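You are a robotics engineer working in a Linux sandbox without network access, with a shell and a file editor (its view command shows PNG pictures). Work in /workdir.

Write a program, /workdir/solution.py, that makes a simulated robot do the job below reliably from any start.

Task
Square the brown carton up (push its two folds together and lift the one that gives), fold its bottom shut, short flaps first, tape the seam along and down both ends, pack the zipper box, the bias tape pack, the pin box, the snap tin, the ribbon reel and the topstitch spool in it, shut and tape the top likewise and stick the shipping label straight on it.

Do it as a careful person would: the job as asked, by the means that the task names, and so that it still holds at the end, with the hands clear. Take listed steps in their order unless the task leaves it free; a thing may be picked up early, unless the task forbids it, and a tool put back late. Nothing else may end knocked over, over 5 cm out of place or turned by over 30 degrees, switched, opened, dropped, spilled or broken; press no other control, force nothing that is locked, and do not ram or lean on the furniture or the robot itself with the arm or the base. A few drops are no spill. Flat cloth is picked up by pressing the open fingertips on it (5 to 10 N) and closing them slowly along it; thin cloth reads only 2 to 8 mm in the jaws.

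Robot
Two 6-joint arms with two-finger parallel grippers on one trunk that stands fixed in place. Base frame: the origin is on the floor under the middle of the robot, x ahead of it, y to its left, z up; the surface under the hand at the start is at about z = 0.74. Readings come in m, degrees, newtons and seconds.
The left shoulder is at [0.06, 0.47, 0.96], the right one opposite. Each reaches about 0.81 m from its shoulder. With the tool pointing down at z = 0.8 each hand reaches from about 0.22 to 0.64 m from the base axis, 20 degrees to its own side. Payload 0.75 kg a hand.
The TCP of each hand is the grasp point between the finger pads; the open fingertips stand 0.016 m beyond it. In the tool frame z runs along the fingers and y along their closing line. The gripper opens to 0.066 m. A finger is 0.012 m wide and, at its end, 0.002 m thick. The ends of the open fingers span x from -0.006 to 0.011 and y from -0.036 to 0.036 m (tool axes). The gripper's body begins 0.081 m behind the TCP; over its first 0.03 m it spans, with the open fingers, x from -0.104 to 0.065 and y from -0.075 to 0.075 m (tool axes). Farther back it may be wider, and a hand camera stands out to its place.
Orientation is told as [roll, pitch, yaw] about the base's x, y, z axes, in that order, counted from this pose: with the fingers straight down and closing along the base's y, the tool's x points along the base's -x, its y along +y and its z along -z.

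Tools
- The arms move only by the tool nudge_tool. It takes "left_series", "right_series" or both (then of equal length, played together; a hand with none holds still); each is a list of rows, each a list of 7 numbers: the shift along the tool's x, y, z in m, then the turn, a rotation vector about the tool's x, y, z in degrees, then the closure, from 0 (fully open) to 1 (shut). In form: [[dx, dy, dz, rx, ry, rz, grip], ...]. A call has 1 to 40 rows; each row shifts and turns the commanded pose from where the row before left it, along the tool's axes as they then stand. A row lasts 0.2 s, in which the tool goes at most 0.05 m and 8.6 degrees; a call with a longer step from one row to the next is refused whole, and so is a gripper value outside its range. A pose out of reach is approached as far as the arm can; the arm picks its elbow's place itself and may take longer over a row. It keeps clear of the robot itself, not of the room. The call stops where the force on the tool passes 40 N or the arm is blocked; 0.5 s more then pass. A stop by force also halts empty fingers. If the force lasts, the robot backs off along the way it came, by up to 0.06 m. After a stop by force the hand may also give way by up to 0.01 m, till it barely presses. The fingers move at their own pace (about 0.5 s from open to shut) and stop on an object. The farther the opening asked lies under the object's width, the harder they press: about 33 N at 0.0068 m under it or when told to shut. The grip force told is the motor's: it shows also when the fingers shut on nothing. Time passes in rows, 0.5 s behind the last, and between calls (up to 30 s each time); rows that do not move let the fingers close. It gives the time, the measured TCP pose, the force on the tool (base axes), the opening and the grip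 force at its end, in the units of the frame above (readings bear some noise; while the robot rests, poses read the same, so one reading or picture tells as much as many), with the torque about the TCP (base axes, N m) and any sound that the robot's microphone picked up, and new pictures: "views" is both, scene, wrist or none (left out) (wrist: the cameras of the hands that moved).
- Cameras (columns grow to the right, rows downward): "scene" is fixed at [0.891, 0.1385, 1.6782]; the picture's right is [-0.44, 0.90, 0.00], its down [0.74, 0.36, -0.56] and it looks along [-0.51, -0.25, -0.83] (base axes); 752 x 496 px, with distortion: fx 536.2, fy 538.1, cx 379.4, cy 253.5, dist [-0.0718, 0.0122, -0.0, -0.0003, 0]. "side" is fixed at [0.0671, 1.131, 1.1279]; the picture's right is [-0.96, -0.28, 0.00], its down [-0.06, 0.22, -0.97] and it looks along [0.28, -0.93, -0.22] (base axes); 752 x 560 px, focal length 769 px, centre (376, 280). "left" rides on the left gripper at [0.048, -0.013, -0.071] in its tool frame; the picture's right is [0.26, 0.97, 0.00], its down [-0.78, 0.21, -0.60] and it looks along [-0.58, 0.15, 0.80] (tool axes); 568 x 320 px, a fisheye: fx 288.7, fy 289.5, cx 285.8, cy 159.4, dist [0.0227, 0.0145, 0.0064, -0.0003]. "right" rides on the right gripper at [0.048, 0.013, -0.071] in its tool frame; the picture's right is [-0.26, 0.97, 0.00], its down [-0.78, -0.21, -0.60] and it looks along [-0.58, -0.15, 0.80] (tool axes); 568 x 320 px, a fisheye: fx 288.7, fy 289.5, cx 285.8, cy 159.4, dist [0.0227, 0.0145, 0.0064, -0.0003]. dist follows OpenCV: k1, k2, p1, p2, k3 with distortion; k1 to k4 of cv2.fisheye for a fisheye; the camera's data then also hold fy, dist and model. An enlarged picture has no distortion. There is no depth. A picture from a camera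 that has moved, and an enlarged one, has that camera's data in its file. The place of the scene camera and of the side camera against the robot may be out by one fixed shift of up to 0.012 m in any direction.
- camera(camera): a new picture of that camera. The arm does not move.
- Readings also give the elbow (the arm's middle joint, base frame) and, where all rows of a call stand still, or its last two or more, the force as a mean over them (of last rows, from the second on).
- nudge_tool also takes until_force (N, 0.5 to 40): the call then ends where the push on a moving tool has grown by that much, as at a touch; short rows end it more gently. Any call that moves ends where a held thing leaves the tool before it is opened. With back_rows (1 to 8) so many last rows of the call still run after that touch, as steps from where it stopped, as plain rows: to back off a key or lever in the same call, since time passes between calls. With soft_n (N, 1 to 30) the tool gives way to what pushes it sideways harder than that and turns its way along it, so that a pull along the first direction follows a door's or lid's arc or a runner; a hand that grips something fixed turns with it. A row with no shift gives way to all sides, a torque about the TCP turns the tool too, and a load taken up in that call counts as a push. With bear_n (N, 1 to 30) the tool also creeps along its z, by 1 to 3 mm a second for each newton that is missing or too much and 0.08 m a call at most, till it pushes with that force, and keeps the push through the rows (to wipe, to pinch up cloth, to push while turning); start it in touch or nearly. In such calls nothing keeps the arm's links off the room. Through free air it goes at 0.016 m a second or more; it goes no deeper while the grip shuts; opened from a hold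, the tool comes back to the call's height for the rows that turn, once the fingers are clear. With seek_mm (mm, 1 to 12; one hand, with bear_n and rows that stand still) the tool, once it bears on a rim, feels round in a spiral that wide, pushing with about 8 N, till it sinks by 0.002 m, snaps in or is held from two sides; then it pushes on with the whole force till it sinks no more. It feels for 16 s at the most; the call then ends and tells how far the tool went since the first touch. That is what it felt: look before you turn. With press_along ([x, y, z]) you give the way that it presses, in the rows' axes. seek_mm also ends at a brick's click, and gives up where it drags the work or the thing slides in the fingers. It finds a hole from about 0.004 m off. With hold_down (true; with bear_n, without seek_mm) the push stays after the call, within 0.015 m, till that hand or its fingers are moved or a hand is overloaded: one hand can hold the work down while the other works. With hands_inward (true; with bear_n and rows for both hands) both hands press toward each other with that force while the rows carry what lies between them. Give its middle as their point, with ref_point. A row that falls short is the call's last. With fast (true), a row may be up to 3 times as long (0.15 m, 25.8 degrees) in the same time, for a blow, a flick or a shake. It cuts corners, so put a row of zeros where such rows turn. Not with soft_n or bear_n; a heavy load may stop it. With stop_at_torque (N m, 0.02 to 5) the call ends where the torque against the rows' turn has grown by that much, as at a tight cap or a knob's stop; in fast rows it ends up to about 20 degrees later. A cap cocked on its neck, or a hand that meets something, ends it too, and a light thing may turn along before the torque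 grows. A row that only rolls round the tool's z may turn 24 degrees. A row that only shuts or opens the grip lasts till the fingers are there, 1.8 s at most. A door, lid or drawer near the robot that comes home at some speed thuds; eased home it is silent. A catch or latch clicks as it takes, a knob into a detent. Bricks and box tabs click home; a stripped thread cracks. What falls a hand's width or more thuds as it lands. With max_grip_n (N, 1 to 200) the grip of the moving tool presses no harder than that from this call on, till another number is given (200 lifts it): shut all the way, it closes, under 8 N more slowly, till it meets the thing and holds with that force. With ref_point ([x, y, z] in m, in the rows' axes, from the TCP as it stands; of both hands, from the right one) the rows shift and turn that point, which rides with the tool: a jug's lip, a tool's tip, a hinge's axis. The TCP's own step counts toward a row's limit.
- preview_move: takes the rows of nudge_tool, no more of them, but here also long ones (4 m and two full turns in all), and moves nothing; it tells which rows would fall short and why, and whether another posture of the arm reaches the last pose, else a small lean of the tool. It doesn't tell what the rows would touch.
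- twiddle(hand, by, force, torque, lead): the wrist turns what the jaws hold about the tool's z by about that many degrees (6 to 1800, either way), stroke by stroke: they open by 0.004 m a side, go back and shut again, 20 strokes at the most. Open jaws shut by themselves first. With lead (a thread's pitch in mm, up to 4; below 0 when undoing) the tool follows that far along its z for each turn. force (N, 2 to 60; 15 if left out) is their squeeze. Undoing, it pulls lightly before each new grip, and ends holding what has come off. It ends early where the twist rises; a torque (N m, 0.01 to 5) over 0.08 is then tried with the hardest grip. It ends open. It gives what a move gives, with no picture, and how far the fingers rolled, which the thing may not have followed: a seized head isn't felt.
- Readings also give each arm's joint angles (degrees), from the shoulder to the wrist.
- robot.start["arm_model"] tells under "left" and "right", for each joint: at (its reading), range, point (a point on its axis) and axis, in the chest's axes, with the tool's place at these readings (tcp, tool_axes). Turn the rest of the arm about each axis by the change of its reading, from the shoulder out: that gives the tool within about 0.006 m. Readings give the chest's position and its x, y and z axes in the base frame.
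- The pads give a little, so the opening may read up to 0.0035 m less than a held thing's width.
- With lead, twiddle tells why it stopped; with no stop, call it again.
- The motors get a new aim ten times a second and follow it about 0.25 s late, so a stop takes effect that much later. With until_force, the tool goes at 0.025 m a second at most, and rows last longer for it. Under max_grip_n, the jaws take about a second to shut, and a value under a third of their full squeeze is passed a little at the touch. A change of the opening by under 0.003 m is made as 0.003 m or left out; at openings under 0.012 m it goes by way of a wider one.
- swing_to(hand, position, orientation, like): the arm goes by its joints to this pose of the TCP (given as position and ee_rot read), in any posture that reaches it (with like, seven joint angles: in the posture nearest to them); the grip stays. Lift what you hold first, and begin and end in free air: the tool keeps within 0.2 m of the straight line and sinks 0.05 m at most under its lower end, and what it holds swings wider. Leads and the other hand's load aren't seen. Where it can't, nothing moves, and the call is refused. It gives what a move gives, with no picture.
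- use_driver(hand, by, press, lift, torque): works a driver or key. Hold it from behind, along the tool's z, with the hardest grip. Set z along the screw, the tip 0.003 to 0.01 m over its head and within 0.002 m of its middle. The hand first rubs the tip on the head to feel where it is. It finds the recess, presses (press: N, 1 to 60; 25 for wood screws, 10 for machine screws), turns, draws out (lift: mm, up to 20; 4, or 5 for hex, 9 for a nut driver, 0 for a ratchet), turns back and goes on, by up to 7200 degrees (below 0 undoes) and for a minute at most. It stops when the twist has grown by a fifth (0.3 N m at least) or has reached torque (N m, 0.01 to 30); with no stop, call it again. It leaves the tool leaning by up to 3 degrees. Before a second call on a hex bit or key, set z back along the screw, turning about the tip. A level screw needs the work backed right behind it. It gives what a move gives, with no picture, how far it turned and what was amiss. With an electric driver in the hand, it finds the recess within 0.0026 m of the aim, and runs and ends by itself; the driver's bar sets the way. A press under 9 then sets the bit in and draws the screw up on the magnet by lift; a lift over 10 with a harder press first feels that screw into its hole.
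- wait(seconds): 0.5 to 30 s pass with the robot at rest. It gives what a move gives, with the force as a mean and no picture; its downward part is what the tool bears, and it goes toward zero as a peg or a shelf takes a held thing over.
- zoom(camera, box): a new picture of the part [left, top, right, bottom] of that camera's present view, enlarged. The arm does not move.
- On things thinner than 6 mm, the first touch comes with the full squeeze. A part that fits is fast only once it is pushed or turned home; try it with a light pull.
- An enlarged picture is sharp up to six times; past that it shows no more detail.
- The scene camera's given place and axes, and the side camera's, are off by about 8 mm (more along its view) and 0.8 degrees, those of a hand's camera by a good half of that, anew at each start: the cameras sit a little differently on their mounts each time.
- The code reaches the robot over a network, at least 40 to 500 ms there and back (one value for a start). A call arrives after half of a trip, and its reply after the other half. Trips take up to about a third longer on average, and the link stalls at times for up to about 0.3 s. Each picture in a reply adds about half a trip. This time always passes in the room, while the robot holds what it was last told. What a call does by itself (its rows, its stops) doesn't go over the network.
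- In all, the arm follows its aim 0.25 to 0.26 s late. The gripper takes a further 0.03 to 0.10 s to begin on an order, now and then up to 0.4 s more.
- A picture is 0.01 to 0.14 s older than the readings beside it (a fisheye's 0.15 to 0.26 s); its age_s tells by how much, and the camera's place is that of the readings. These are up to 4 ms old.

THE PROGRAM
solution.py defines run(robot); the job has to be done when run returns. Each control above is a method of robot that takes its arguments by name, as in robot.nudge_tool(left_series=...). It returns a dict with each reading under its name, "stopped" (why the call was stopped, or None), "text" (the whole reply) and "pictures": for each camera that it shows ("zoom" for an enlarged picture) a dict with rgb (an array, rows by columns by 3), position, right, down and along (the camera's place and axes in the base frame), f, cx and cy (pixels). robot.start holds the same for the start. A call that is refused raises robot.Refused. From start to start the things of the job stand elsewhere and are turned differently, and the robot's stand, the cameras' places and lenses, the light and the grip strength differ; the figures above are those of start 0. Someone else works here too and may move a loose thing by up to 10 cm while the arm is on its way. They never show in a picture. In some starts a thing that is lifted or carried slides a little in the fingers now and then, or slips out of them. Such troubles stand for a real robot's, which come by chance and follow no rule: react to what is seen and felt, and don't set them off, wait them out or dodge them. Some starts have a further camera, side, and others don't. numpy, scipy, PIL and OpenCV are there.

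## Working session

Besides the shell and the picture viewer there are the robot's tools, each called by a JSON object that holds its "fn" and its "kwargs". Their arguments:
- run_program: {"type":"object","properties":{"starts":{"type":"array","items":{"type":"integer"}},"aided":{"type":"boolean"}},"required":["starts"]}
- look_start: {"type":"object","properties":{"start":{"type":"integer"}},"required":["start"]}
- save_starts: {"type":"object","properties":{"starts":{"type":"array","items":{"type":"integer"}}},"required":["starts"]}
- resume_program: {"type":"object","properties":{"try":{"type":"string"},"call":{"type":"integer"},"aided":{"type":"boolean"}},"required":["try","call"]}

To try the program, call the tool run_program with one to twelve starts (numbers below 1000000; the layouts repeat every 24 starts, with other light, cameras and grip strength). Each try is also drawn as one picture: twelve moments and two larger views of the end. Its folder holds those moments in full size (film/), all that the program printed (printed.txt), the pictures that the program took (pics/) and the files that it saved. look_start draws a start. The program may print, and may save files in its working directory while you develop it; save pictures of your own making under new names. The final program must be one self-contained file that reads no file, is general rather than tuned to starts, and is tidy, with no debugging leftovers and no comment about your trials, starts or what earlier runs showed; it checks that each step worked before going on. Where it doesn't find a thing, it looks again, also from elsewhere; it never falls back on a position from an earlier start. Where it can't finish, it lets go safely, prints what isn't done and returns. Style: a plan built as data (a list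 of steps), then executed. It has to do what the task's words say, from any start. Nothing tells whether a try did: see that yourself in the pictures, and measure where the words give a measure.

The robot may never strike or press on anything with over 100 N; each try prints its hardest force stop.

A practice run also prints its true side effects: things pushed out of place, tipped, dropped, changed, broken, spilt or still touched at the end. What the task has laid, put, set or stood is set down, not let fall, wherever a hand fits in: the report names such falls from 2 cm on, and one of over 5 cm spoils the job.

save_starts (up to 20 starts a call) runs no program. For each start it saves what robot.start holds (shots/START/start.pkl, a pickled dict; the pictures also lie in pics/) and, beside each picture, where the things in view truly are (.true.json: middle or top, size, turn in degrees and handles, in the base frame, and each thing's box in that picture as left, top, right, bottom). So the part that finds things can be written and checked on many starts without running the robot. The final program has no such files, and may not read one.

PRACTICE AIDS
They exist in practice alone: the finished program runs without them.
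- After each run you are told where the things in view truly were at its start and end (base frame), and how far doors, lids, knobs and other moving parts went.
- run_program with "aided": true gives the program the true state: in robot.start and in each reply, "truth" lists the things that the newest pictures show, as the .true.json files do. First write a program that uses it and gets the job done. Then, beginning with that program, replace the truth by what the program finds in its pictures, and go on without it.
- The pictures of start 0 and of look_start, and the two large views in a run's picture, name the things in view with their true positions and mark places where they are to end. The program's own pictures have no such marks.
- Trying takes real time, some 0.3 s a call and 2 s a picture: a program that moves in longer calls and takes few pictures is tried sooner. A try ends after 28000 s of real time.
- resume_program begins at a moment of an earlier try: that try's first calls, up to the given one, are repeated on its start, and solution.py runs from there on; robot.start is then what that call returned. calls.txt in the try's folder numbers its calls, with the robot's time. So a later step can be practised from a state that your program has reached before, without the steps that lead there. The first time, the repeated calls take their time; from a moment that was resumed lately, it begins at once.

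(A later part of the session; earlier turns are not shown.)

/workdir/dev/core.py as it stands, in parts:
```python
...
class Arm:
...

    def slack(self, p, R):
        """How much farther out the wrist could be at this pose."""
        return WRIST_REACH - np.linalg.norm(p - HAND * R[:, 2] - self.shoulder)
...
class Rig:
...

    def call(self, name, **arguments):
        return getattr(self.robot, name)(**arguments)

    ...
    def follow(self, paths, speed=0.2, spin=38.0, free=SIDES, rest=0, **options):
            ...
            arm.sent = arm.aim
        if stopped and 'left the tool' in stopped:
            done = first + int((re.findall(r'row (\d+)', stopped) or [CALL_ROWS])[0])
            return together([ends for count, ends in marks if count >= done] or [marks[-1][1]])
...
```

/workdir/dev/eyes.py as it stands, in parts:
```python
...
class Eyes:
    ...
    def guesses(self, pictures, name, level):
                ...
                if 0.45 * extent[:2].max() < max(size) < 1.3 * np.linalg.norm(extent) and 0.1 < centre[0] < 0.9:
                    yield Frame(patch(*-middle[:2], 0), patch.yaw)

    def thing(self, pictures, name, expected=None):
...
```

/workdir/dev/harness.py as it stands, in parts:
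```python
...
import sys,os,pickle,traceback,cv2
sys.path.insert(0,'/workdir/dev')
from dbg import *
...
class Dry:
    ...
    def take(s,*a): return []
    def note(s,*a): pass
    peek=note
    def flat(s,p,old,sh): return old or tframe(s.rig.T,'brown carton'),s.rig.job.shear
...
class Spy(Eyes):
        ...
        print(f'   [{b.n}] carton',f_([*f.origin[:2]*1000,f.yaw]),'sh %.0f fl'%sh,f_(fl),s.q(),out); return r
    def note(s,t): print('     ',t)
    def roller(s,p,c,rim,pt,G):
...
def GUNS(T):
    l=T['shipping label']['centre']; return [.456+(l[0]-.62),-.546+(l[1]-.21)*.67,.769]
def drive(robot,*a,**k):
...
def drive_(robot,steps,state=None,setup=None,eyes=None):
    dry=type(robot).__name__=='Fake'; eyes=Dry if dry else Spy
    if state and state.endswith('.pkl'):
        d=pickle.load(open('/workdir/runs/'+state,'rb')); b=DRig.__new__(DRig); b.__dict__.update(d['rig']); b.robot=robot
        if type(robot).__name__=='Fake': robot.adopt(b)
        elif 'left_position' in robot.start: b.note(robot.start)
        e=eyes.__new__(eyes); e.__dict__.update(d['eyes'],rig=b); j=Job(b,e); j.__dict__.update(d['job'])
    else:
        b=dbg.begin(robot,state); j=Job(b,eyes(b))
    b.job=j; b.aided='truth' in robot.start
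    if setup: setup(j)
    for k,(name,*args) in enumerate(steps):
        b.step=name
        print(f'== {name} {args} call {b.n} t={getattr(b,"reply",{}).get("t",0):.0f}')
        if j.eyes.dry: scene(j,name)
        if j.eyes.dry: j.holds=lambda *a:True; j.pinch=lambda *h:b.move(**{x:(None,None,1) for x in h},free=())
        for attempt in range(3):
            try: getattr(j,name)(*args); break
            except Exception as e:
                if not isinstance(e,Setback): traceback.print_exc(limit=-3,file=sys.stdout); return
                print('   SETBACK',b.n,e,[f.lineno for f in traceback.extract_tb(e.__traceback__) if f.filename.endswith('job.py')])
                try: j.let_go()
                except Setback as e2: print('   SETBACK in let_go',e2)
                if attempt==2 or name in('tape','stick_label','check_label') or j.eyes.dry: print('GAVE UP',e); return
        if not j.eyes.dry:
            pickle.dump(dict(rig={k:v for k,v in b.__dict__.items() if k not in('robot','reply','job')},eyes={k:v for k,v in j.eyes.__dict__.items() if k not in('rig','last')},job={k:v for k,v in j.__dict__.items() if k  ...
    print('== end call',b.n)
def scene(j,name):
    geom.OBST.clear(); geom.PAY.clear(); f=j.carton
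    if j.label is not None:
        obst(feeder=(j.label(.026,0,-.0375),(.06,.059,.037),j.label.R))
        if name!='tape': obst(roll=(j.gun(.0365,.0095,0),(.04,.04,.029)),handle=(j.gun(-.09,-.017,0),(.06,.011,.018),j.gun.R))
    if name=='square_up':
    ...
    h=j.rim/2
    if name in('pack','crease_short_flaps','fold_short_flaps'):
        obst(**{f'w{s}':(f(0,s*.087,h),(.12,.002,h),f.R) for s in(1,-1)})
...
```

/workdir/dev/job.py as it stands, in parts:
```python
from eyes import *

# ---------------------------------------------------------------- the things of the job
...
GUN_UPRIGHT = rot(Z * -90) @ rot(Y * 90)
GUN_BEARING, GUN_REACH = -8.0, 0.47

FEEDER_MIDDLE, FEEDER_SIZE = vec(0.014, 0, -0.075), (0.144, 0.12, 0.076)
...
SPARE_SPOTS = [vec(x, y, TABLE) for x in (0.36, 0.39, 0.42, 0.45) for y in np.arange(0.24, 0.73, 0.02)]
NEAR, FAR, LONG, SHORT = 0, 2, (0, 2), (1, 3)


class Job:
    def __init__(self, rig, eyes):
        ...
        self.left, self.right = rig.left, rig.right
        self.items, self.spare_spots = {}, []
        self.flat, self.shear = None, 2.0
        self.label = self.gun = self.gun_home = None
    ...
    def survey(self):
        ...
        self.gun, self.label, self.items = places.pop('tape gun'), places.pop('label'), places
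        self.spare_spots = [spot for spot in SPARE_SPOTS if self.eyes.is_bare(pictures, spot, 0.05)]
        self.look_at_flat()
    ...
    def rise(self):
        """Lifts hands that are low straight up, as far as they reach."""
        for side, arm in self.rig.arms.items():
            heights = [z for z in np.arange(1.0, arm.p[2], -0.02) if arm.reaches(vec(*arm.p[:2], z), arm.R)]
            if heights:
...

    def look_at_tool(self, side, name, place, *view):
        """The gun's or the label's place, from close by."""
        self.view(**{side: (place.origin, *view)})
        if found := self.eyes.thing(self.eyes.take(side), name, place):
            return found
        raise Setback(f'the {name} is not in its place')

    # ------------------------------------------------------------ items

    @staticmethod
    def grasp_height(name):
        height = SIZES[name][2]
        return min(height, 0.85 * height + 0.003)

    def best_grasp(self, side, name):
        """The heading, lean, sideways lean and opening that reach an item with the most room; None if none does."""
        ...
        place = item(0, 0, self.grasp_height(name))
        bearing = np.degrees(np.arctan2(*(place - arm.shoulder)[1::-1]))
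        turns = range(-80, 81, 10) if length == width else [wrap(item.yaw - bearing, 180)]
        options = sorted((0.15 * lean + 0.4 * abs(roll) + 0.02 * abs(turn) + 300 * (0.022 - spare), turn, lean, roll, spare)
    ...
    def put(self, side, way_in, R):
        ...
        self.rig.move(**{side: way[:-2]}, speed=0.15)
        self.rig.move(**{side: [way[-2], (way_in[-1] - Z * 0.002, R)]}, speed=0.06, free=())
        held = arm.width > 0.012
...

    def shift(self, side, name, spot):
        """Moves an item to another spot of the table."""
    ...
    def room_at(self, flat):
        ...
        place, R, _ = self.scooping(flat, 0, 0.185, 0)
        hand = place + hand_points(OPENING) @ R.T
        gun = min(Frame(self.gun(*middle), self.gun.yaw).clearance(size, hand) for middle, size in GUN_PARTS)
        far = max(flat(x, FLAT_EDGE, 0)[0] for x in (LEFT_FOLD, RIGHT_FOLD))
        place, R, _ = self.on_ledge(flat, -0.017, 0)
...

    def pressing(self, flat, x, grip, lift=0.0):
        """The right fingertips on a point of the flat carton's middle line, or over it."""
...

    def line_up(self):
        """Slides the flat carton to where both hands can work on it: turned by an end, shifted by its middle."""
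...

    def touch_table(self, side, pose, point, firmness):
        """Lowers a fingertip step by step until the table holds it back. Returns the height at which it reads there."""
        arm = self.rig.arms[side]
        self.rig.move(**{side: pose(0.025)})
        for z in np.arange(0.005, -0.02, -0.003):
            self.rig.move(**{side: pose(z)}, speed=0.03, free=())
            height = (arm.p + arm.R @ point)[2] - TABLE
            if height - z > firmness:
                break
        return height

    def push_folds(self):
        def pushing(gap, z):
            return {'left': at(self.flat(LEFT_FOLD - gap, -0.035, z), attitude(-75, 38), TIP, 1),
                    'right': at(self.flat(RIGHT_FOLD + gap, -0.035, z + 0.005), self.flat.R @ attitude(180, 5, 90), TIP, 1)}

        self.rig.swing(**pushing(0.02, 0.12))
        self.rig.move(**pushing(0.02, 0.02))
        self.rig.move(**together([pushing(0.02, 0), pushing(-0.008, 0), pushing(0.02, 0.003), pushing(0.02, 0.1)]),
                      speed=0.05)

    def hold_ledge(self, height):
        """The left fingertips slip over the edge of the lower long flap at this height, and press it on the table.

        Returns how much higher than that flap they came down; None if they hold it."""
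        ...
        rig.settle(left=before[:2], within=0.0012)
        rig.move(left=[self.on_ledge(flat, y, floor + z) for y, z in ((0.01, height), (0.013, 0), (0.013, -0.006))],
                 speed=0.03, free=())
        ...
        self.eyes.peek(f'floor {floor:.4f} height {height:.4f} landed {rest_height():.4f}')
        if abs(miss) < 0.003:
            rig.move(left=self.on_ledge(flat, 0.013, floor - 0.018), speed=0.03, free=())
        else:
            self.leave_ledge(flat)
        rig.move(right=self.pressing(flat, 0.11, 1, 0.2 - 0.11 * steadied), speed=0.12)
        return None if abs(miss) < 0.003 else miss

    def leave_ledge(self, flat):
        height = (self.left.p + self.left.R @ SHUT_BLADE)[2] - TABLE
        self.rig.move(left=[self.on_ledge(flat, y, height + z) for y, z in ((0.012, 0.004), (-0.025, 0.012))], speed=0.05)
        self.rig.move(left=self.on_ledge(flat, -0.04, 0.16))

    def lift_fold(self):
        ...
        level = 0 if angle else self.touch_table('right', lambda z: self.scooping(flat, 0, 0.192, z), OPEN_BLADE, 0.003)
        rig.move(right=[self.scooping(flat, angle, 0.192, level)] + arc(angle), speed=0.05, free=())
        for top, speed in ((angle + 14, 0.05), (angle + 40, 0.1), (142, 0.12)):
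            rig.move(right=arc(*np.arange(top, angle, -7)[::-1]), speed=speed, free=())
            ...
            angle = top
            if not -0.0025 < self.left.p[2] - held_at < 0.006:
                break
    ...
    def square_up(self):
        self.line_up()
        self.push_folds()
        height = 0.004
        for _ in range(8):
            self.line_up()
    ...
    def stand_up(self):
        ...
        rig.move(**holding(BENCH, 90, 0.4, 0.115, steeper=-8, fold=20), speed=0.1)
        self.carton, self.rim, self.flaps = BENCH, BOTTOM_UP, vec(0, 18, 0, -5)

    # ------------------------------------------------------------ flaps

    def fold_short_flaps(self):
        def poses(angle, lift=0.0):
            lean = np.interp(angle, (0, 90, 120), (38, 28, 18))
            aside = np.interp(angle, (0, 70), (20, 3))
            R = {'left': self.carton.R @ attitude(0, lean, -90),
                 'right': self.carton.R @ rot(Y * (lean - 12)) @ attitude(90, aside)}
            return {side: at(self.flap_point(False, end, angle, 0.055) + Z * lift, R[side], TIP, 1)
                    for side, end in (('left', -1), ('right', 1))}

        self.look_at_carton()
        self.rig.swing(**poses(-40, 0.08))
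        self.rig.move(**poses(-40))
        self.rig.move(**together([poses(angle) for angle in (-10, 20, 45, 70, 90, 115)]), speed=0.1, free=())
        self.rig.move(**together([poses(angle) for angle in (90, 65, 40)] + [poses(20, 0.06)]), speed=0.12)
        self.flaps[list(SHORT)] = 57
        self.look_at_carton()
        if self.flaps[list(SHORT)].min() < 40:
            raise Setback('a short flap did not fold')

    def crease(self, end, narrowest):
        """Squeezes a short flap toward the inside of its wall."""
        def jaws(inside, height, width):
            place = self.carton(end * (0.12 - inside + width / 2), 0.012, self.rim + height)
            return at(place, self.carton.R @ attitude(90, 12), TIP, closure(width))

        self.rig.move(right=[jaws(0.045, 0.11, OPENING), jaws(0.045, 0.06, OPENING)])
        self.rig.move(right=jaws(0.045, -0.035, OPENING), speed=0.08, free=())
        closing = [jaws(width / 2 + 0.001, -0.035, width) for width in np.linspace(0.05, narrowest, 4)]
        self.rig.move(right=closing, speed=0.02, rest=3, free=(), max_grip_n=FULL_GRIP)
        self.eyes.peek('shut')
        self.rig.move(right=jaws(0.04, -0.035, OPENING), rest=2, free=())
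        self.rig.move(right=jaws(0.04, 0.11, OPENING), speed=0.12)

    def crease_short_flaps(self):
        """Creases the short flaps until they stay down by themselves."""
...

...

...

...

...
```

View /tmp/m.png

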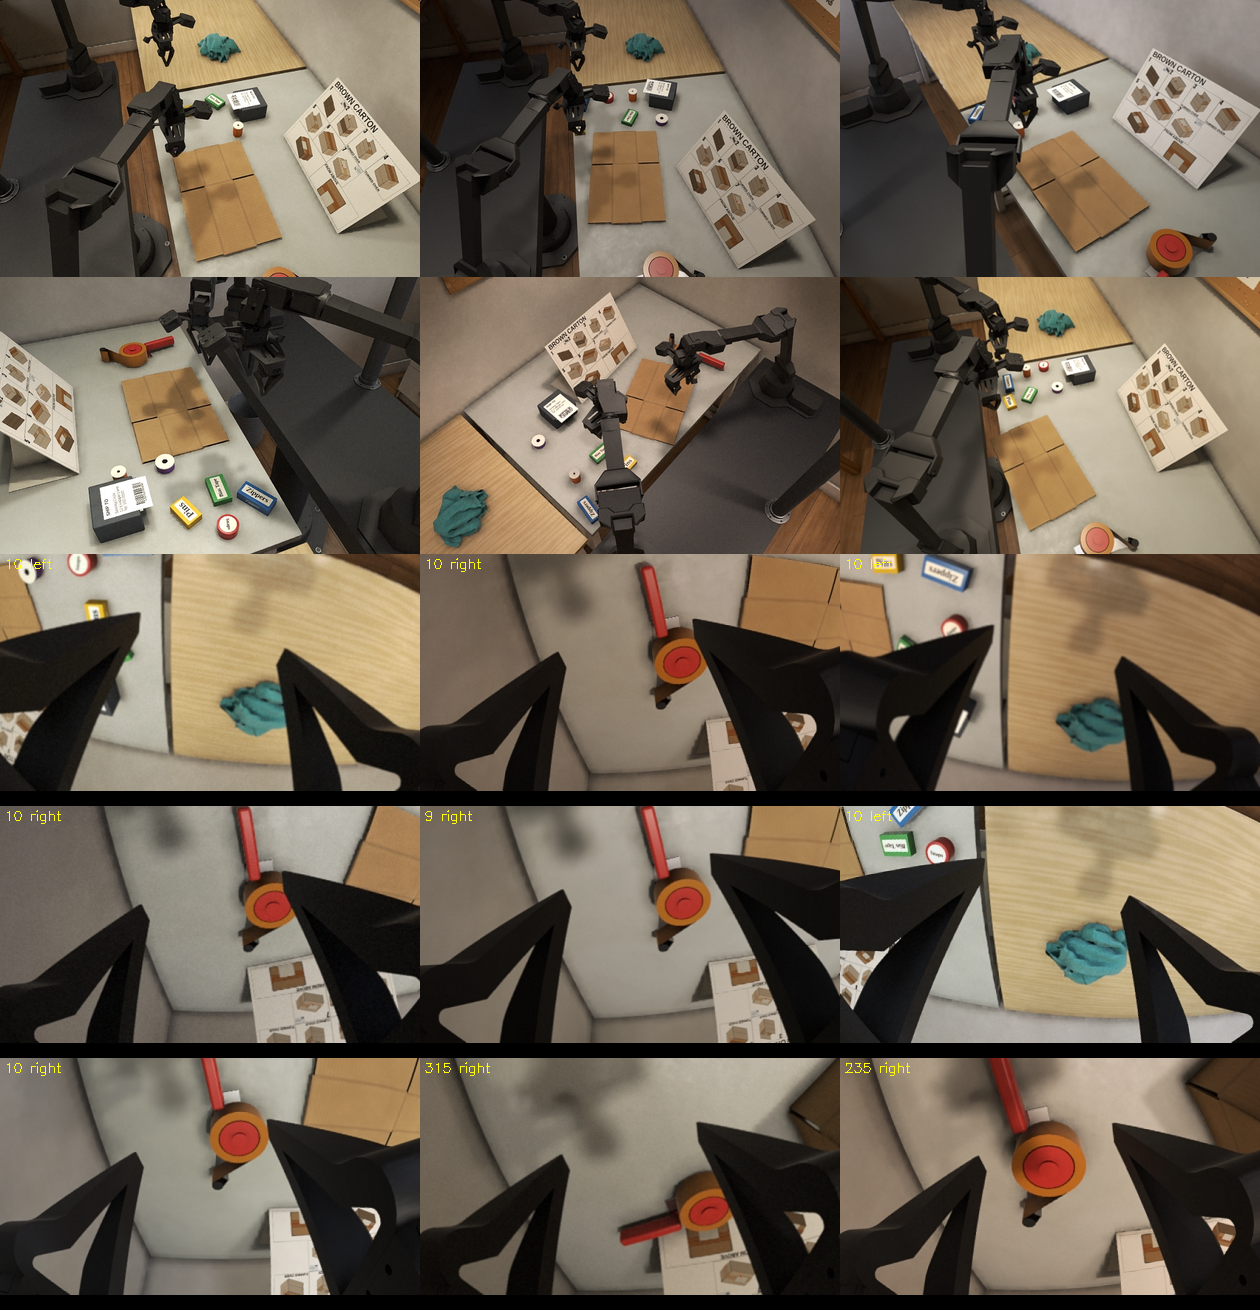

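```bash
cd /workdir/dev && cat ed.py && cat > /tmp/e1.py <<'P'
import sys; sys.path.insert(0,'/workdir/dev')
from ed import ed
ed('core.py',
"""        if stopped and 'left the tool' in stopped:
""","""        if stopped and 'left the tool' in stopped and not self.right.weight:
""",
"""    def call(self, name, **arguments):
""","""    def heard(self, sound):
        return bool(re.search(rf'heard:.*\\b{sound}', self.reply['text']))

    def call(self, name, **arguments):
""")
ed('eyes.py',
"""                    yield Frame(patch(*-middle[:2], 0), patch.yaw)
""","""                    for turn in (0, 180)[:1 + (name == 'tape gun')]:
                        yield Frame(Frame(patch.origin, patch.yaw + turn)(*-middle[:2], 0), patch.yaw + turn)
""")
ed('job.py',
"GUN_BEARING, GUN_REACH = -8.0, 0.47\n","GUN_BEARING, GUN_REACH, GUN_ASIDE, HANDLE_WIDTH = -8.0, 0.47, -0.63, 0.022\n",
"NEAR, FAR, LONG, SHORT = 0, 2, (0, 2), (1, 3)\n","NEAR, FAR, LONG, SHORT = 0, 2, (0, 2), (1, 3)\nTRIES = 4\n",
"""        self.items, self.spare_spots = {}, []
""","""        self.attempt, self.items, self.spare_spots = 0, {}, []
""",
"""        self.spare_spots = [spot for spot in SPARE_SPOTS if""","""        self.gun_home = self.gun
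        self.spare_spots = [spot for spot in SPARE_SPOTS if""",
("    def look_at_tool(","    # ------------------------------------------------------------ items"),
'''    def look_at_tool(self, side, name, place, *view):
        """The gun's or the label's place, from close by; if it has moved, it is looked for around its old place."""
        for x, y in ((0, 0), (0.08, 0.08), (-0.05, 0.12), (0.06, -0.1), (-0.1, 0)):
            target = Frame(place.origin + vec(x, y, 0), 0)
            for _ in range(3):
                self.view(**{side: (target.origin, *view)})
                found = self.eyes.thing(self.eyes.take(side), name, place)
                if not found or (name == 'label' and found.gap(self.carton) < 0.12):
                    break
                if found.gap(target) < 0.04:
                    return found
                place = target = found
        raise Setback(f'the {name} is nowhere to be seen')

''',
("        self.rig.move(**{side: [way[-2], (way_in[-1]","    def shift("),
'''        if arm.width > 0.012:
            self.rig.move(**{side: [way[-2], (way_in[-1] - Z * 0.002, R)]}, speed=0.06, free=())
        held = arm.width > 0.012
        self.eyes.note(f'put {arm.width:.4f} lag {(arm.p - arm.goal[0])[2]:.4f}')
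        self.rig.move(**{side: (None, None, closure(arm.width + 0.009) if held else 1)}, rest=3, free=())
        self.rig.move(**{side: [(way_in[-1] + Z * 0.03, R)] + way[-3::-1]}, speed=0.12)
        return held

''',
"""        hand = place + hand_points(OPENING) @ R.T
        gun = min(Frame(self.gun(*middle), self.gun.yaw).clearance(size, hand) for middle, size in GUN_PARTS)
""","""        points = np.vstack([place + hand_points(OPENING) @ R.T,
                            [flat(RIGHT_FOLD, y, 0.01) for y in np.linspace(-FLAT_EDGE, FLAT_EDGE, 20)]])
        gun = min(Frame(self.gun(*middle), self.gun.yaw).clearance(size, points) for middle, size in GUN_PARTS)
""",
("    def pressing(","    def line_up("),
'''    def pressing(self, flat, x, grip, lift=0.0, facing=None):
        """The right fingertips on a point of the flat carton's middle line, or over it.

        The hand points away from its shoulder when the carton lies at `facing`, and turns with the carton."""
        facing, place = facing or flat, flat(x, 0, 0.011 if grip == 0 else 0.008)
        reach = np.linalg.norm((place - self.right.shoulder)[:2])
        R = attitude(self.right.bearing(facing(x, 0, 0)) + flat.yaw - facing.yaw, np.interp(reach, (0.45, 0.72), (10, 35)))
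        return at(place + Z * (lift or -np.interp(reach, (0.35, 0.6), (0.004, 0.012))), R, TIP, grip)

    def drag(self, x, end, grip):
        """Carries a point of the flat carton to where it is on `end`."""
        def on_way(share, lift=0.0):
            return self.pressing(self.flat.toward(end, share), x, grip, lift, self.flat.toward(end, 0.5))

        self.rig.move(right=[on_way(0, 0.08), on_way(0, 0.02)])
        self.rig.move(right=[on_way(share) for share in np.linspace(0, 1, 5)], speed=0.05, rest=1, free=())
        self.rig.move(right=on_way(1, 0.06), speed=0.08)
        self.flat = end

''',
("    def touch_table(","    def hold_ledge("),
'''    def touch_table(self, side, pose, point, firmness):
        """Lowers a fingertip step by step until the table holds it back. Returns the height at which it reads there."""
        arm, step = self.rig.arms[side], min(0.003, 0.7 * firmness)
        self.rig.move(**{side: pose(0.025)})
        for z in np.arange(0.007, -0.02, -step):
            self.rig.move(**{side: pose(z)}, speed=0.025, free=(), until_force=40)
            height = (arm.p + arm.R @ point)[2] - TABLE
            if self.rig.reply['stopped']:
                return z + 2 * step
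            if height - z > firmness:
                break
        return height

    def push_folds(self):
        def pushing(gap, z):
            return {'left': at(self.flat(LEFT_FOLD - gap, -0.035, z), attitude(-75, 38), TIP, 1),
                    'right': at(self.flat(RIGHT_FOLD + gap, -0.035, z + 0.005), self.flat.R @ attitude(180, 5, 90), TIP, 1)}

        self.rig.swing(**pushing(0.02, 0.12))
        self.rig.move(**pushing(0.02, 0.02))
        self.rig.move(**together([pushing(0.02, 0.001), pushing(-0.006, 0.001)]), speed=0.025, until_force=30, free=())
        self.rig.move(**together([pushing(0.02, 0.006), pushing(0.02, 0.1)]), speed=0.08)

''',
"((0.01, height), (0.013, 0), (0.013, -0.006))]","((0.01, height), (0.012, 0), (0.011, -0.0055))]",
("        if abs(miss) < 0.003:\n            rig.move(left","    def leave_ledge("),
'''        rig.move(right=self.pressing(flat, 0.11, 1, 0.2 - 0.11 * steadied), speed=0.12)
        if abs(miss) > 0.003:
            self.leave_ledge(flat)
            return miss
        rig.move(left=self.on_ledge(flat, 0.013, floor - 0.018), speed=0.03, free=())
        return None

''',
"""        rig.move(right=[self.scooping(flat, angle, 0.192, level)] + arc(angle), speed=0.05, free=())
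""","""        for level in (level + 0.0005, level + 0.002):
            rig.move(right=[self.scooping(flat, angle, 0.192, level)] + arc(angle), speed=0.025, free=(), until_force=40)
            if not rig.reply['stopped']:
                break
""",
"if not -0.0025 < self.left.p[2] - held_at","if not -0.0015 < self.left.p[2] - held_at",
"""        self.push_folds()
        height = 0.004
""","""        if self.shear < 8:
            self.push_folds()
        height = 0.005
""",
"""        self.carton, self.rim, self.flaps = BENCH, BOTTOM_UP, vec(0, 18, 0, -5)
""",'''        self.carton, self.rim, self.flaps = BENCH, BOTTOM_UP, vec(0, 18, 0, -5)

    @staticmethod
    def rolled(place, roll, point, R, grip, lift=0.0):
        """A pose that is fixed to the carton, given from its middle when bottom up, as the carton is rolled over."""
        B = place.R @ rot(X * roll)
        middle = place(0, 0, lift + 0.0945 * abs(cosd(roll)) + 0.089 * abs(sind(roll)))
        return middle + B @ point, B @ R, grip

    def on_foot(self, place, roll, x, grip, lift=0.0):
        """The left jaws across the end of a long top flap, on which the carton stands while it is bottom up."""
        return self.rolled(place, roll, vec(x, 0.09, -0.0495), attitude(0, 60), grip, lift)

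    def pinch_foot(self):
        """One left finger pushes the short top flap in, against the right hand; then the jaws shut on the long one."""
        def backing(gap, lift=0.0):
            return at(start(HALF_LENGTH + 0.004 + gap, 0.06, 0.088 + lift), start.R @ attitude(152, 45, 90), TIP, 1)

        rig, start = self.rig, self.carton
        rig.swing(['left'], left=self.on_foot(start, 0, -0.21, 0.25, 0.17), right=backing(0.05, 0.17))
        rig.move(left=self.on_foot(start, 0, -0.17, 0.25, 0.02), right=backing(0.03))
        rig.move(left=self.on_foot(start, 0, -0.15, 0.25), right=backing(-0.004), speed=0.06, free=('left',))
        rig.move(left=self.on_foot(start, 0, -0.098, 0.25), right=backing(-0.012), speed=0.04, free=())
        self.pinch('left')
        rig.move(right=[backing(0.04), backing(0.06, 0.17), (vec(0.45, -0.42, 1.05), attitude(40, 30))])

    def brace_feet(self):
        """Bends a short top flap in between the long ones, so that these cannot give way under the carton.

        If a long one was in its way, the carton is first pressed on that flap and drawn off it."""
        self.look_at_carton()
        if self.attempt:
            self.slide_carton(Frame(self.carton(0, 0.022, -0.014), self.carton.yaw))
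            self.look_at_carton()
        self.pinch_foot()
        self.rig.move(left=self.on_foot(self.carton, 0, -0.104, 1), speed=0.04, free=())
        self.rig.move(left=(None, None, 0.6), rest=2, free=())
        self.rig.move(left=self.on_foot(self.carton, 0, -0.17, 0.6), speed=0.06)
        self.rig.move(left=self.on_foot(self.carton, 0, -0.21, 0.6, 0.2))
''',
("    def fold_long_flaps(","    def set_upright("),
'''    def on_far_flap(self, angle, lead=0.004, lift=0.0):
        R = self.carton.R @ rot(X * np.interp(angle, (-40, 20), (-25, 0))) @ attitude(-13, 40)
        return at(self.flap_point(True, 1, angle, 0.065, -0.03, lead) + Z * lift, R, TIP, 1)

    def on_near_flap(self, angle, lead=0.004, lift=0.0):
        R = self.carton.R @ attitude(105, np.interp(angle, (-30, 90), (32, 45)), 90)
        return at(self.flap_point(True, -1, angle, 0.062, 0.035, lead) + Z * lift, R, TIP, 1)

    def fold_stiff_flaps(self):
        """The right hand holds the near long flap while the left folds the far one; then the right folds its own."""
        def hold(y, height, grip):
            return self.astride(self.carton, y, height, grip)

        def outside(angle, gap, lift=0.0):
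            edge = self.flap_point(True, 1, angle, FLAP, -0.03)
            return at(edge + self.carton.R @ vec(0, gap - 0.002, lift - 0.022), far(angle)[1], TIP, 1)

        rig, far, near = self.rig, self.on_far_flap, self.on_near_flap
        spread = max(0, -self.flaps[list(LONG)].mean()) * (self.flaps[list(LONG)].mean() < -6)
        reach = HALF_WIDTH + FLAP * sind(spread)
        depth = FLAP * cosd(spread) - 0.008
        rig.swing(left=outside(-spread, 0.025, 0.07), right=hold(0.012 - reach, 0.125, 0))
        rig.move(left=outside(-spread, 0.025), right=hold(0.012 - reach, depth, 0), speed=0.1)
        if spread:
            rig.move(left=[outside(-spread * share, -0.008 * (share < 1)) for share in (1, 0.6, 0.3, 0)],
                     right=[hold(0.033 - HALF_WIDTH - FLAP * sind(spread * share) + 0.008 * (share < 1),
                                 depth + (0.062 - depth) * (1 - share), 0) for share in (1, 0.6, 0.3, 0)],
                     speed=0.06, free=())
        rig.move(right=[hold(0.02 * bool(spread) - HALF_WIDTH, 0.06, 0.5), hold(-HALF_WIDTH, 0.058, 0.8)], speed=0.04, free=())
        self.pinch('right')
        start, path = self.carton, []
        for share in (0.25, 0.5, 0.75, 1):
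            self.carton = start.toward(BENCH, share)
            path.append({'left': outside(0, 0.012), 'right': hold(-HALF_WIDTH, 0.058, 1)})
        rig.move(**together(path), speed=0.06, spin=20, free=())
        rig.move(left=[far(angle) for angle in (0, 20, 40, 60, 75, 90)] + [far(90, 0.024)], speed=0.1, free=())
        rig.move(right=hold(-HALF_WIDTH, 0.058, 0.3), rest=2, free=())
        rig.move(right=hold(-HALF_WIDTH - 0.01, 0.125, 0.3))
        rig.swing(right=near(-50, -0.03, 0.085))
        rig.move(right=near(-50, -0.03, 0.02))
        rig.move(right=[near(angle) for angle in (-30, 0, 20, 40, 60, 75, 90)] + [near(90, 0.016)], speed=0.1, free=())

    def fold_long_flaps(self):
        """Folds the long flaps, at once if they were folded before; the left hand then holds both down."""
        rig, far, near = self.rig, self.on_far_flap, self.on_near_flap
        if self.attempt:
            self.look_at_carton()
        if self.flaps[NEAR] < 20:
            self.fold_stiff_flaps()
        else:
            rig.swing(left=far(20, 0, 0.06), right=near(20, 0, 0.06))
            rig.move(left=[far(angle) for angle in (20, 45, 70, 90)] + [far(90, 0.012)],
                     right=[near(angle) for angle in (20, 45, 70, 90)] + [near(90, 0.016)], speed=0.08, free=())
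        self.flaps[:] = 90
        self.eyes.peek('both held')
        self.see_carton(SIDES, LONG)
        rig.move(left=[far(90, -0.004), self.on_seam(0.009)], speed=0.05, rest=2, free=())
        rig.move(left=self.on_seam(-0.02), speed=0.05, free=())
        rig.move(right=[near(angle, -0.004) for angle in (70, 40, 0)])
        self.view(right=(self.carton(0, 0, self.rim / 2 + 0.03), 55, 45, 0.36))
        self.see_carton(SIDES, LONG)
        if self.flaps.min() < 78:
            raise Setback('the long flaps are not down')

    # ------------------------------------------------------------ turning the carton over

    def lay_on_side(self):
        rig = self.rig
        self.look_at_carton(())
        self.pinch_foot()
        rig.move(left=[self.on_foot(self.carton.toward(BENCH, share), 90 * share, -0.11, 1,
                                    0.004 * min(1, 8 * share, 8 - 8 * share)) for share in np.linspace(0, 1, 13)[1:]],
                 speed=0.1, spin=25, rest=2, free=())
        rig.move(left=(None, None, 0.6), rest=2, free=())
        rig.move(left=self.on_foot(BENCH, 90, -0.17, 0.6), speed=0.08)
        rig.move(left=(self.left.p + vec(-0.04, 0.1, 0.06),))

''',
("    def centre_carton(","    def spread_long_flaps("),
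'''    def slide_carton(self, end):
        """Takes the open carton to a place by its near long flap."""
        rig, start = self.rig, self.carton
        rig.swing(right=self.astride(start, -HALF_WIDTH, 0.125, 0.2))
        rig.move(right=self.astride(start, -HALF_WIDTH, 0.058, 0.2), speed=0.1)
        self.pinch('right')
        pressed = Frame((*start.origin[:2], end.origin[2]), start.yaw)
        rig.move(right=[self.astride(pressed.toward(end, share), -HALF_WIDTH, 0.058, 1) for share in (0, 0.5, 1)],
                 speed=0.06, spin=20, rest=1, free=())
        self.carton = Frame((*end.origin[:2], TABLE), end.yaw)
        rig.move(right=self.astride(self.carton, -HALF_WIDTH, 0.058, 0.4), rest=2, free=())
        rig.move(right=self.astride(self.carton, -HALF_WIDTH, 0.125, 0.4))

    def centre_carton(self):
        for _ in range(3):
            self.look_at_carton()
            if self.carton.gap(BENCH) < 0.012 and abs(self.carton.yaw - BENCH.yaw) < 3:
                return
            self.slide_carton(BENCH)
        raise Setback('the carton does not slide to its place')

''',
("    def take_gun(","    def return_gun("),
'''    def look_at_gun(self):
        self.gun = self.look_at_tool('right', 'tape gun', self.gun, 10, 68, 0.3)

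    def grip_gun(self):
        """Grips the lying gun by its handle. Returns how far the hand had to lean to reach it."""
        rig = self.rig
        for _ in range(3):
            self.look_at_gun()
            place = self.gun(*GUN_GRIP)
            bearing = self.right.bearing(place)
            yaw = bearing + np.clip((self.gun.yaw - bearing) % 360, 11, 349)
            self.gun = Frame(place - rot(Z * yaw) @ GUN_GRIP, yaw)
            lean = max(0, 230 * (np.linalg.norm((place - self.right.shoulder)[:2]) - 0.54))
            R = rot(rot(Z * bearing) @ Y * -lean) @ self.gun.R @ GUN_TO_TOOL
            rig.swing(right=(place - R[:, 2] * 0.12, R, 0))
            rig.move(right=(place - R[:, 2] * 0.06, R))
            rig.move(right=(place, R), speed=0.08)
            rig.settle(right=(place, R))
            rig.move(right=(None, None, 1), rest=4, free=(), max_grip_n=FULL_GRIP)
            if self.holds('right', HANDLE_WIDTH):
                return lean
            self.release_gun()
        raise Setback('the tape gun could not be gripped')

    def release_gun(self):
        self.rig.move(right=(None, None, 0), rest=3, free=())
        self.rig.move(right=(self.right.goal[0] + Z * 0.12,))

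    def slide_gun(self, x, y):
        """Slides the gripped gun along the table, and lets go."""
        end = Frame((x, y, self.gun.origin[2]), self.gun.yaw)
        self.rig.move(right=(end(*GUN_GRIP), end.R @ GUN_TO_TOOL), speed=0.1, free=())
        self.release_gun()
        self.gun = end

    def move_gun_aside(self):
        """Makes room for the flat carton; the gun goes back to its own place after its first use."""
        if self.gun.origin[1] > GUN_ASIDE + 0.02:
            self.grip_gun()
            self.slide_gun(self.gun.origin[0], GUN_ASIDE)
            self.look_at_gun()

    def take_gun(self):
        rig = self.rig
        if self.grip_gun():
            self.slide_gun(*self.gun.toward(self.gun_home, 0.7).origin[:2])
            self.grip_gun()
        turning, rolling = self.gun_path(self.gun)
        rig.move(right=turning[1:], speed=0.15, free=())
        self.right.weight, self.right.weight_at = 0.6, vec(0.07, -0.02, 0)
        rig.move(right=rolling[1:], speed=0.15, spin=35, free=())
        rig.move(right=(rolling[-1][0] + Z * (self.rim - 0.08),), speed=0.15, free=())
        if not self.holds('right', HANDLE_WIDTH):
            raise Setback('the tape gun slipped from the fingers')

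''',
"""        self.rig.move(right=(None, None, 0), rest=3, free=())
        self.rig.move(right=(self.right.goal[0] + Z * 0.12,))
        self.gun = self.look_at_tool('right', 'tape gun', self.gun_home, self.gun_home.yaw, 68, 0.3)
""","""        self.release_gun()
        self.gun = self.gun_home
        self.look_at_gun()
""",
("    def dab_wall(","        rig.move(right=[self.roll(0.2, 0.03, 0, -0.08)"),
'''    def dab(self, end, x, z, pitch, firmness):
        """Presses the roller on an end wall until tape is heard to come off the roll, or until the arm gives this far."""
        deeper = 0.0
        for _ in range(3):
            self.rig.move(right=self.roll(x - end * deeper, z, pitch), speed=0.05, rest=1, free=())
            stuck = self.rig.heard('rip')
            lag = end * (self.carton.local(self.right.p + self.right.R @ self.roller)[0] - x) + deeper
            self.eyes.peek(f'dab {deeper:.3f} {z:.3f} lag {lag:.3f}')
            if stuck or lag > firmness - 0.002:
                break
            deeper += min(0.01, firmness - lag)
        return stuck

    def tape_wall(self, end, x, back, heights, pitch):
        """Dabs the tape on an end wall at each height; once more, and harder, if too little of it came off the roll."""
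        for firmness in (0.018, 0.024)[self.attempt > 0:]:
            stuck = 0
            for z in heights:
                self.rig.move(right=self.roll(x + end * back, z + 0.004, pitch), speed=0.08, free=())
                stuck += self.dab(end, x, z, pitch, firmness)
                self.rig.move(right=self.roll(x + end * back, z, pitch), speed=0.06, free=())
            if stuck >= 3:
                return

    def lay_tape(self):
        """Up the far end wall, along the seam and down the near one, while the left hand holds the flaps."""
        rig, self.aside = self.rig, 0.0
''',
"""self.roll(0.16, -0.022, 45)], speed=0.12, free=())
        self.dab_wall(1, 0.113, 0.03, (-0.022, -0.007, 0.008, 0.02), 45)
""","""self.roll(0.16, -0.03, 45)], speed=0.12, free=())
        self.tape_wall(1, 0.113, 0.034, (-0.042, -0.028, -0.014, 0, 0.014), 45)
""",
"        self.aside += drift\n","        self.aside += (0.005, 0.011, -0.003, 0.005)[self.attempt]\n",
"self.dab_wall(-1, -0.112, 0.04, (0.016, 0, -0.015, -0.03), -60)","self.tape_wall(-1, -0.112, 0.04, (0.01, -0.004, -0.018, -0.032, -0.044), -60)",
("    def bare_spots(","        across = self.carton.R @ Y"),
'''    def check_tape(self):
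        """Counts the spots of the seam, and of the end walls below it, that are seen without tape."""
        pictures = self.look_at_carton(())
        self.view(left=(self.carton(-HALF_LENGTH, 0, self.rim - 0.02), self.carton.yaw - 25, 45, 0.28),
                  right=(self.carton(HALF_LENGTH, 0, self.rim - 0.02), self.carton.yaw + 145, 40, 0.26))
        pictures += self.eyes.take(*SIDES)
''',
("        return np.sum(top < 0.2)","    # ------------------------------------------------------------ label"),
'''        bare = np.sum(top < 0.2) + np.sum(legs < 0.11)
        if bare > (0, 2, 4, 6)[self.attempt]:
            raise Setback('the tape has gaps')
        if bare:
            print('Not quite done: the tape is short at an end.')

''',
("    # ------------------------------------------------------------ after a setback","        for side, arm in self.rig.arms.items():\n            if arm.grip == 1 and"),
'''    # ------------------------------------------------------------ working through the plan

    def let_go(self):
        """Puts down what the hands hold and draws them back."""
        self.rig.regain()
        if self.right.weight and self.holds('right', HANDLE_WIDTH):
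            self.rig.move(right=(self.right.p + Z * 0.08,), speed=0.08, free=())
            self.return_gun()
        self.right.weight = 0.0
''',
"turns = range(-80, 81, 10)","turns = range(-80, 81, 10)",
"""        bearing = np.degrees(np.arctan2(*(place - arm.shoulder)[1::-1]))
        turns""","""        bearing = arm.bearing(place)
        turns""",
"""        bearing = np.degrees(np.arctan2(*(place - arm.shoulder)[1::-1]))
        heading = bearing if""","""        heading = arm.bearing(place) if""",
)
s=open('job.py').read()
i=s.index("\n\nSHUT_AND_TAPE")
s=s[:i]+'''
    def do(self, name, *arguments):
        getattr(self, name)(*arguments)

    def carry_out(self, stage):
        """Does the steps of a stage in turn; after a setback it lets go and begins the stage anew."""
        for self.attempt in range(TRIES):
            try:
                for step in stage:
                    self.do(*step)
                return True
            except Exception as setback:
                print(f'Setback in "{describe(step)}": {setback}')
                self.eyes.note(None)
            for _ in range(2):
                with contextlib.suppress(Exception):
                    self.let_go()
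                    break
        return False


# ---------------------------------------------------------------- the plan: stages, each a list of steps

SHUT_AND_TAPE = [[('fold_short_flaps',)],
                 [('crease_short_flaps',)],
                 [('fold_long_flaps',), ('take_gun',), ('lay_tape',), ('return_gun',), ('check_tape',)]]
PLAN = [[('survey',)],
        [('clear_table',), ('move_gun_aside',)],
        [('square_up',), ('stand_up',)],
        [('brace_feet',)],
        *SHUT_AND_TAPE,
        [('lay_on_side',)],
        [('set_upright',)],
        [('centre_carton',), ('spread_long_flaps',)],
        *[[('pack', name)] for name in SLOTS],
        *SHUT_AND_TAPE,
        [('stick_label',), ('check_label',)]]


def describe(step):
    return ' '.join(step).replace('_', ' ')


def run(robot):
    rig = Rig(robot)
    job = Job(rig, Eyes(rig))
    for index, stage in enumerate(PLAN):
        if not job.carry_out(stage):
            print('Not done:', ', '.join(describe(step) for rest in PLAN[index:] for step in rest))
            return
    print('The carton is packed, taped and labelled.')
'''
s=s.replace("from eyes import *\n","import contextlib\n\nfrom eyes import *\n")
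open('job.py','w').write(s)
ed('core.py',"    def slack(self, p, R):\n",'''    def bearing(self, place):
        return np.degrees(np.arctan2(*(place - self.shoulder)[1::-1]))

    def slack(self, p, R):
''')
h=open('harness.py').read()
a,b=h.index("    if state and state.endswith('.pkl'):"),h.index("def scene(j,name):")
h=h[:a]+'''    if state and state.endswith('.pkl'):
        d=pickle.load(open('/workdir/runs/'+state,'rb')); b=DRig.__new__(DRig); b.__dict__.update(d['rig']); b.robot=robot
        if type(robot).__name__=='Fake': robot.adopt(b)
        elif 'left_position' in robot.start: b.note(robot.start)
        e=eyes.__new__(eyes); e.__dict__.update(d['eyes'],rig=b); j=DJob(b,e); j.__dict__.update(d['job']); j.gun_home=j.gun_home or j.gun
    else:
        b=dbg.begin(robot,state); j=DJob(b,eyes(b))
    b.job=j; b.aided='truth' in robot.start
    if setup: setup(j)
    if dry: job.TRIES=1; j.holds=lambda *a:True; j.pinch=lambda *h:b.move(**{x:(None,None,1) for x in h},free=())
    for stage in steps:
        if not j.carry_out(stage): return print('GAVE UP',stage[0])
    print('== end call',b.n)
class DJob(Job):
    def do(j,name,*args):
        b=j.rig; b.step=name
        print(f'== {name} {list(args)} call {b.n} t={getattr(b,"reply",{}).get("t",0):.0f}')
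        if j.eyes.dry: scene(j,name)
        else: pickle.dump(dict(rig={k:v for k,v in b.__dict__.items() if k not in('robot','reply','job')},eyes={k:v for k,v in j.eyes.__dict__.items() if k not in('rig','last')},job={k:v for k,v in j.__dict__.items() if k not in('rig','eyes','left','right')}),open(f's{b.n}.pkl','wb'))
        Job.do(j,name,*args)
    def let_go(j):
        try: Job.let_go(j)
        except Exception: trace(j.rig,'in let_go'); raise
def trace(b,tag=''):
    e=sys.exc_info()[1]; print('   SETBACK',tag,b.n,type(e).__name__,str(e)[:70],[f.lineno for f in traceback.extract_tb(e.__traceback__) if f.filename.endswith('job.py')])
    if not isinstance(e,Setback): traceback.print_exc(limit=-3,file=sys.stdout)
'''+h[b:]
h=h.replace("    def note(s,t): print('     ',t)","    def note(s,t): trace(s.rig) if t is None else print('     ',t)").replace("    def note(s,*a): pass\n","    def note(s,*a): a[0] is None and trace(s.rig)\n")
h=h.replace("if name!='tape': obst(roll","if 'gun' not in name and name!='lay_tape': obst(roll").replace("'crease_short_flaps','fold_short_flaps'):","'crease_short_flaps','fold_short_flaps','brace_feet'):")
h=h.replace("return [.456+(l[0]-.62),-.546+(l[1]-.21)*.67,.769]","return [.506,-.496,.769] if l[1]>.2 and l[0]>.66 else [.456,-.546 if l[1]>.115 else -.596 if l[0]>.57 else -.646,.769]")
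open('harness.py','w').write(h)
P
python3 /tmp/e1.py && cd .. && cat dev/dry.py | head -70 && export OMP_NUM_THREADS=1 OPENBLAS_NUM_THREADS=1 && python3 dev/dry.py 3 2>&1 | cut -c1-170 | grep -v "^== pack" | head -70
```

```text
def ed(path,*pairs):
    s=open(path).read()
    for a,b in zip(pairs[::2],pairs[1::2]):
        if isinstance(a,tuple):
            i=s.index(a[0]); k=s.index(a[1],i); s=s[:i]+b+s[k:]
        else:
            assert a in s,a
            s=s.replace(a,b)
    open(path,'w').write(s)
"""dry run: python3 dev/dry.py START  (ideal arms, no contacts but a crude table)"""
import sys,json,pickle,importlib.util,os
sys.path.insert(0,'/workdir/dev')
from core import *
import lib,dbg,geom
from scipy.spatial import cKDTree
class Fake:
    class Refused(Exception): pass
    def __init__(s,k):
        s.start=pickle.load(open(f'/workdir/shots/{k}/start.pkl','rb')); T={}
        for c in ('left','right','side','scene'):
            f=f'/workdir/shots/{k}/pics/000_{c}.true.json'
            if os.path.exists(f): T.update({t['name']:t for t in json.load(open(f))['things']})
        s.start['truth']=list(T.values()); s.A={h:Arm(h) for h in SIDES}; s.t=0; s.minq5=99
        for a in s.A.values(): a.read(s.start); a.rebase()
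    def adopt(s,b):
        import copy; s.A=copy.deepcopy(b.arms)
    def reply(s):
        r=dict(s.start,text='',stopped=None,t=s.t)
        for h,a in s.A.items():
            r[h+'_position']=a.p; r[h+'_ee_rot']=lib.R2rpy(a.R); r[h+'_joint angles']=np.insert(a.q,2,0); r[h+'_width']=max(.02*(a.grip>.9),.066*(1-a.grip))
        return r
    def nudge_tool(s,**k):
        n=max(len(k.get(h+'_series',[])) for h in SIDES); worst={}; s.n=getattr(s,'n',0)+1
        for i in range(n):
            for h,a in s.A.items():
                if h+'_series' not in k: continue
                row=k[h+'_series'][i]
                assert np.linalg.norm(row[:3])<=.05 and np.linalg.norm(row[3:6])<=8.6
                a.aim=(a.aim[0]+a.aim[1]@row[:3],a.aim[1]@rot(row[3:6])); a.grip=row[6]
                qc=a.joints(*a.aim,a.q)
                if qc is None: continue
                lo=qc+a.lag(a.q,np.ones(6)); hi=qc+a.lag(a.q,-np.ones(6)); q=np.clip(a.q,lo,hi)
                if np.abs(q-a.q).max()>32: print('   DRY: fast joints',h,np.round(a.q),np.round(q))
                a.q=q; a.p,a.R=a.chain(q)[:2]
            C={h:geom.cloud(a,a.q,.066*(1-a.grip)) for h,a in s.A.items()}
            for h in SIDES:
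                if h+'_series' not in k: continue
                for part,P in C[h].items():
                    for name,box in {**geom.BASE,**geom.OBST}.items():
                        d=geom.sdf(P,*box).min()-geom.RAD.get(part,0); key=f'{h[0]}.{part}/{name}'
                        if d<(-1 if name[:3] in('box','tab') and part in('tip','finger','pay') else 0 if part in('tip','finger') else .005): worst[key]=min(worst.get(key,(9,)),(d,i))
            d=cKDTree(np.vstack(list(C['left'].values()))).query(np.vstack(list(C['right'].values())))[0].min()
            if d<.02: worst['hands']=min(worst.get('hands',(9,)),(d,i))
        if worst:
            import traceback; ln=[f.lineno for f in traceback.extract_stack() if f.filename.endswith(('solution.py','job.py'))]
            print('   near',ln[-2:],' '.join(f'{k}={d*1000:.0f}@{i}/{n}' for k,(d,i) in worst.items()))
        s.t+=.2*n+.7
        return s.reply()
    def wait(s,seconds): s.t+=seconds; return s.reply()
    def camera(s,camera): return dict(pictures=s.start['pictures'],truth=s.start['truth'])
    def zoom(s,camera,box): return dict(pictures={'zoom':s.start['pictures'][camera]},truth=s.start['truth'])
if __name__=='__main__':
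    f=Fake(int(sys.argv[1])); dbg.Dbg.save=lambda s,n:None; dbg.Dbg.say=lambda s:None
    oc=Arm.solve; seen=set()
    def command(a,*x):
        r=oc(a,*x)
        if a.short>.001:
            import traceback; ln=tuple(f.lineno for f in traceback.extract_stack() if f.filename.endswith('job.py'))
            if (ln,a.short//.008) not in seen: seen.add((ln,a.short//.008)); print('   short',ln,a.side,'%.0f'%(a.short*1000))
        return r
    Arm.solve=command
    ob=dbg.begin
    def begin(robot,name=None,**k):
        if name: st=robot.start; robot.start={}; b=ob(robot,name,**k); robot.start=st; robot.adopt(b); return b
        return ob(robot,name,**k)
    dbg.begin=begin
    if len(sys.argv)<3: dbg.Dbg.rep=lambda *a,**k:None
    os.chdir('/tmp'); sp=importlib.util.spec_from_file_location('sol','/workdir/solution.py'); m=importlib.util.module_from_spec(sp); sp.loader.exec_module(m); m.run(f); print('dry ok, t=%.0f'%f.t)
== survey [] call 0 t=0
== clear_table [] call 5 t=15
== move_gun_aside [] call 29 t=62
== square_up [] call 40 t=96
   goal [ 0.49 -0.19  0.74] -111 room 0.009 from [ 0.477 -0.055  0.74 ] -90.0 -0.056
   short (983, 976, 476, 393, 372) right 2
   short (983, 976, 476, 393, 372) right 8
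   short (983, 976, 476, 393, 373) right 4
== stand_up [] call 93 t=193
   near [976, 519] r.tip/f-1=-1@18/28
   near [976, 521] r.d405/f1=3@7/14 hands=3@7/14
== brace_feet [] call 103 t=219
   short (983, 976, 559, 544) right 12
   near [559, 548] l.tip/w1=-2@0/1
   short (983, 976, 559, 549) right 4
   short (983, 976, 559, 549) right 16
   near [976, 560] l.tip/w1=-1@0/1
== fold_short_flaps [] call 114 t=249
   near [976, 579] l.d405/f1=2@10/11 r.d405/f1=5@10/11
== crease_short_flaps [] call 120 t=277
== fold_long_flaps [] call 132 t=303
   near [665, 652] hands=17@8/10 l.cube/box=-2@9/10
   near [665, 653] hands=17@0/3
   near [976, 673] l.cube/box=5@0/8
== take_gun [] call 147 t=337
== lay_tape [] call 156 t=367
   near [976, 891] hands=5@3/11
== return_gun [] call 271 t=545
== check_tape [] call 278 t=575
== lay_on_side [] call 280 t=584
   short (983, 976, 686, 544) right 12
   short (983, 976, 686, 549) right 4
   short (983, 976, 686, 549) right 16
== set_upright [] call 291 t=616
== centre_carton [] call 299 t=643
== spread_long_flaps [] call 300 t=648
== fold_short_flaps [] call 463 t=989
== crease_short_flaps [] call 469 t=1015
== fold_long_flaps [] call 481 t=1041
   near [665, 652] hands=17@8/10 l.cube/box=-2@9/10
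   near [665, 653] hands=17@0/3
   near [976, 673] l.cube/box=3@0/8
== take_gun [] call 497 t=1077
== lay_tape [] call 506 t=1106
   near [976, 891] hands=4@3/11
== return_gun [] call 621 t=1284
== check_tape [] call 628 t=1313
== stick_label [] call 630 t=1323
== check_label [] call 649 t=1375
== end call 651
dry ok, t=1385
```

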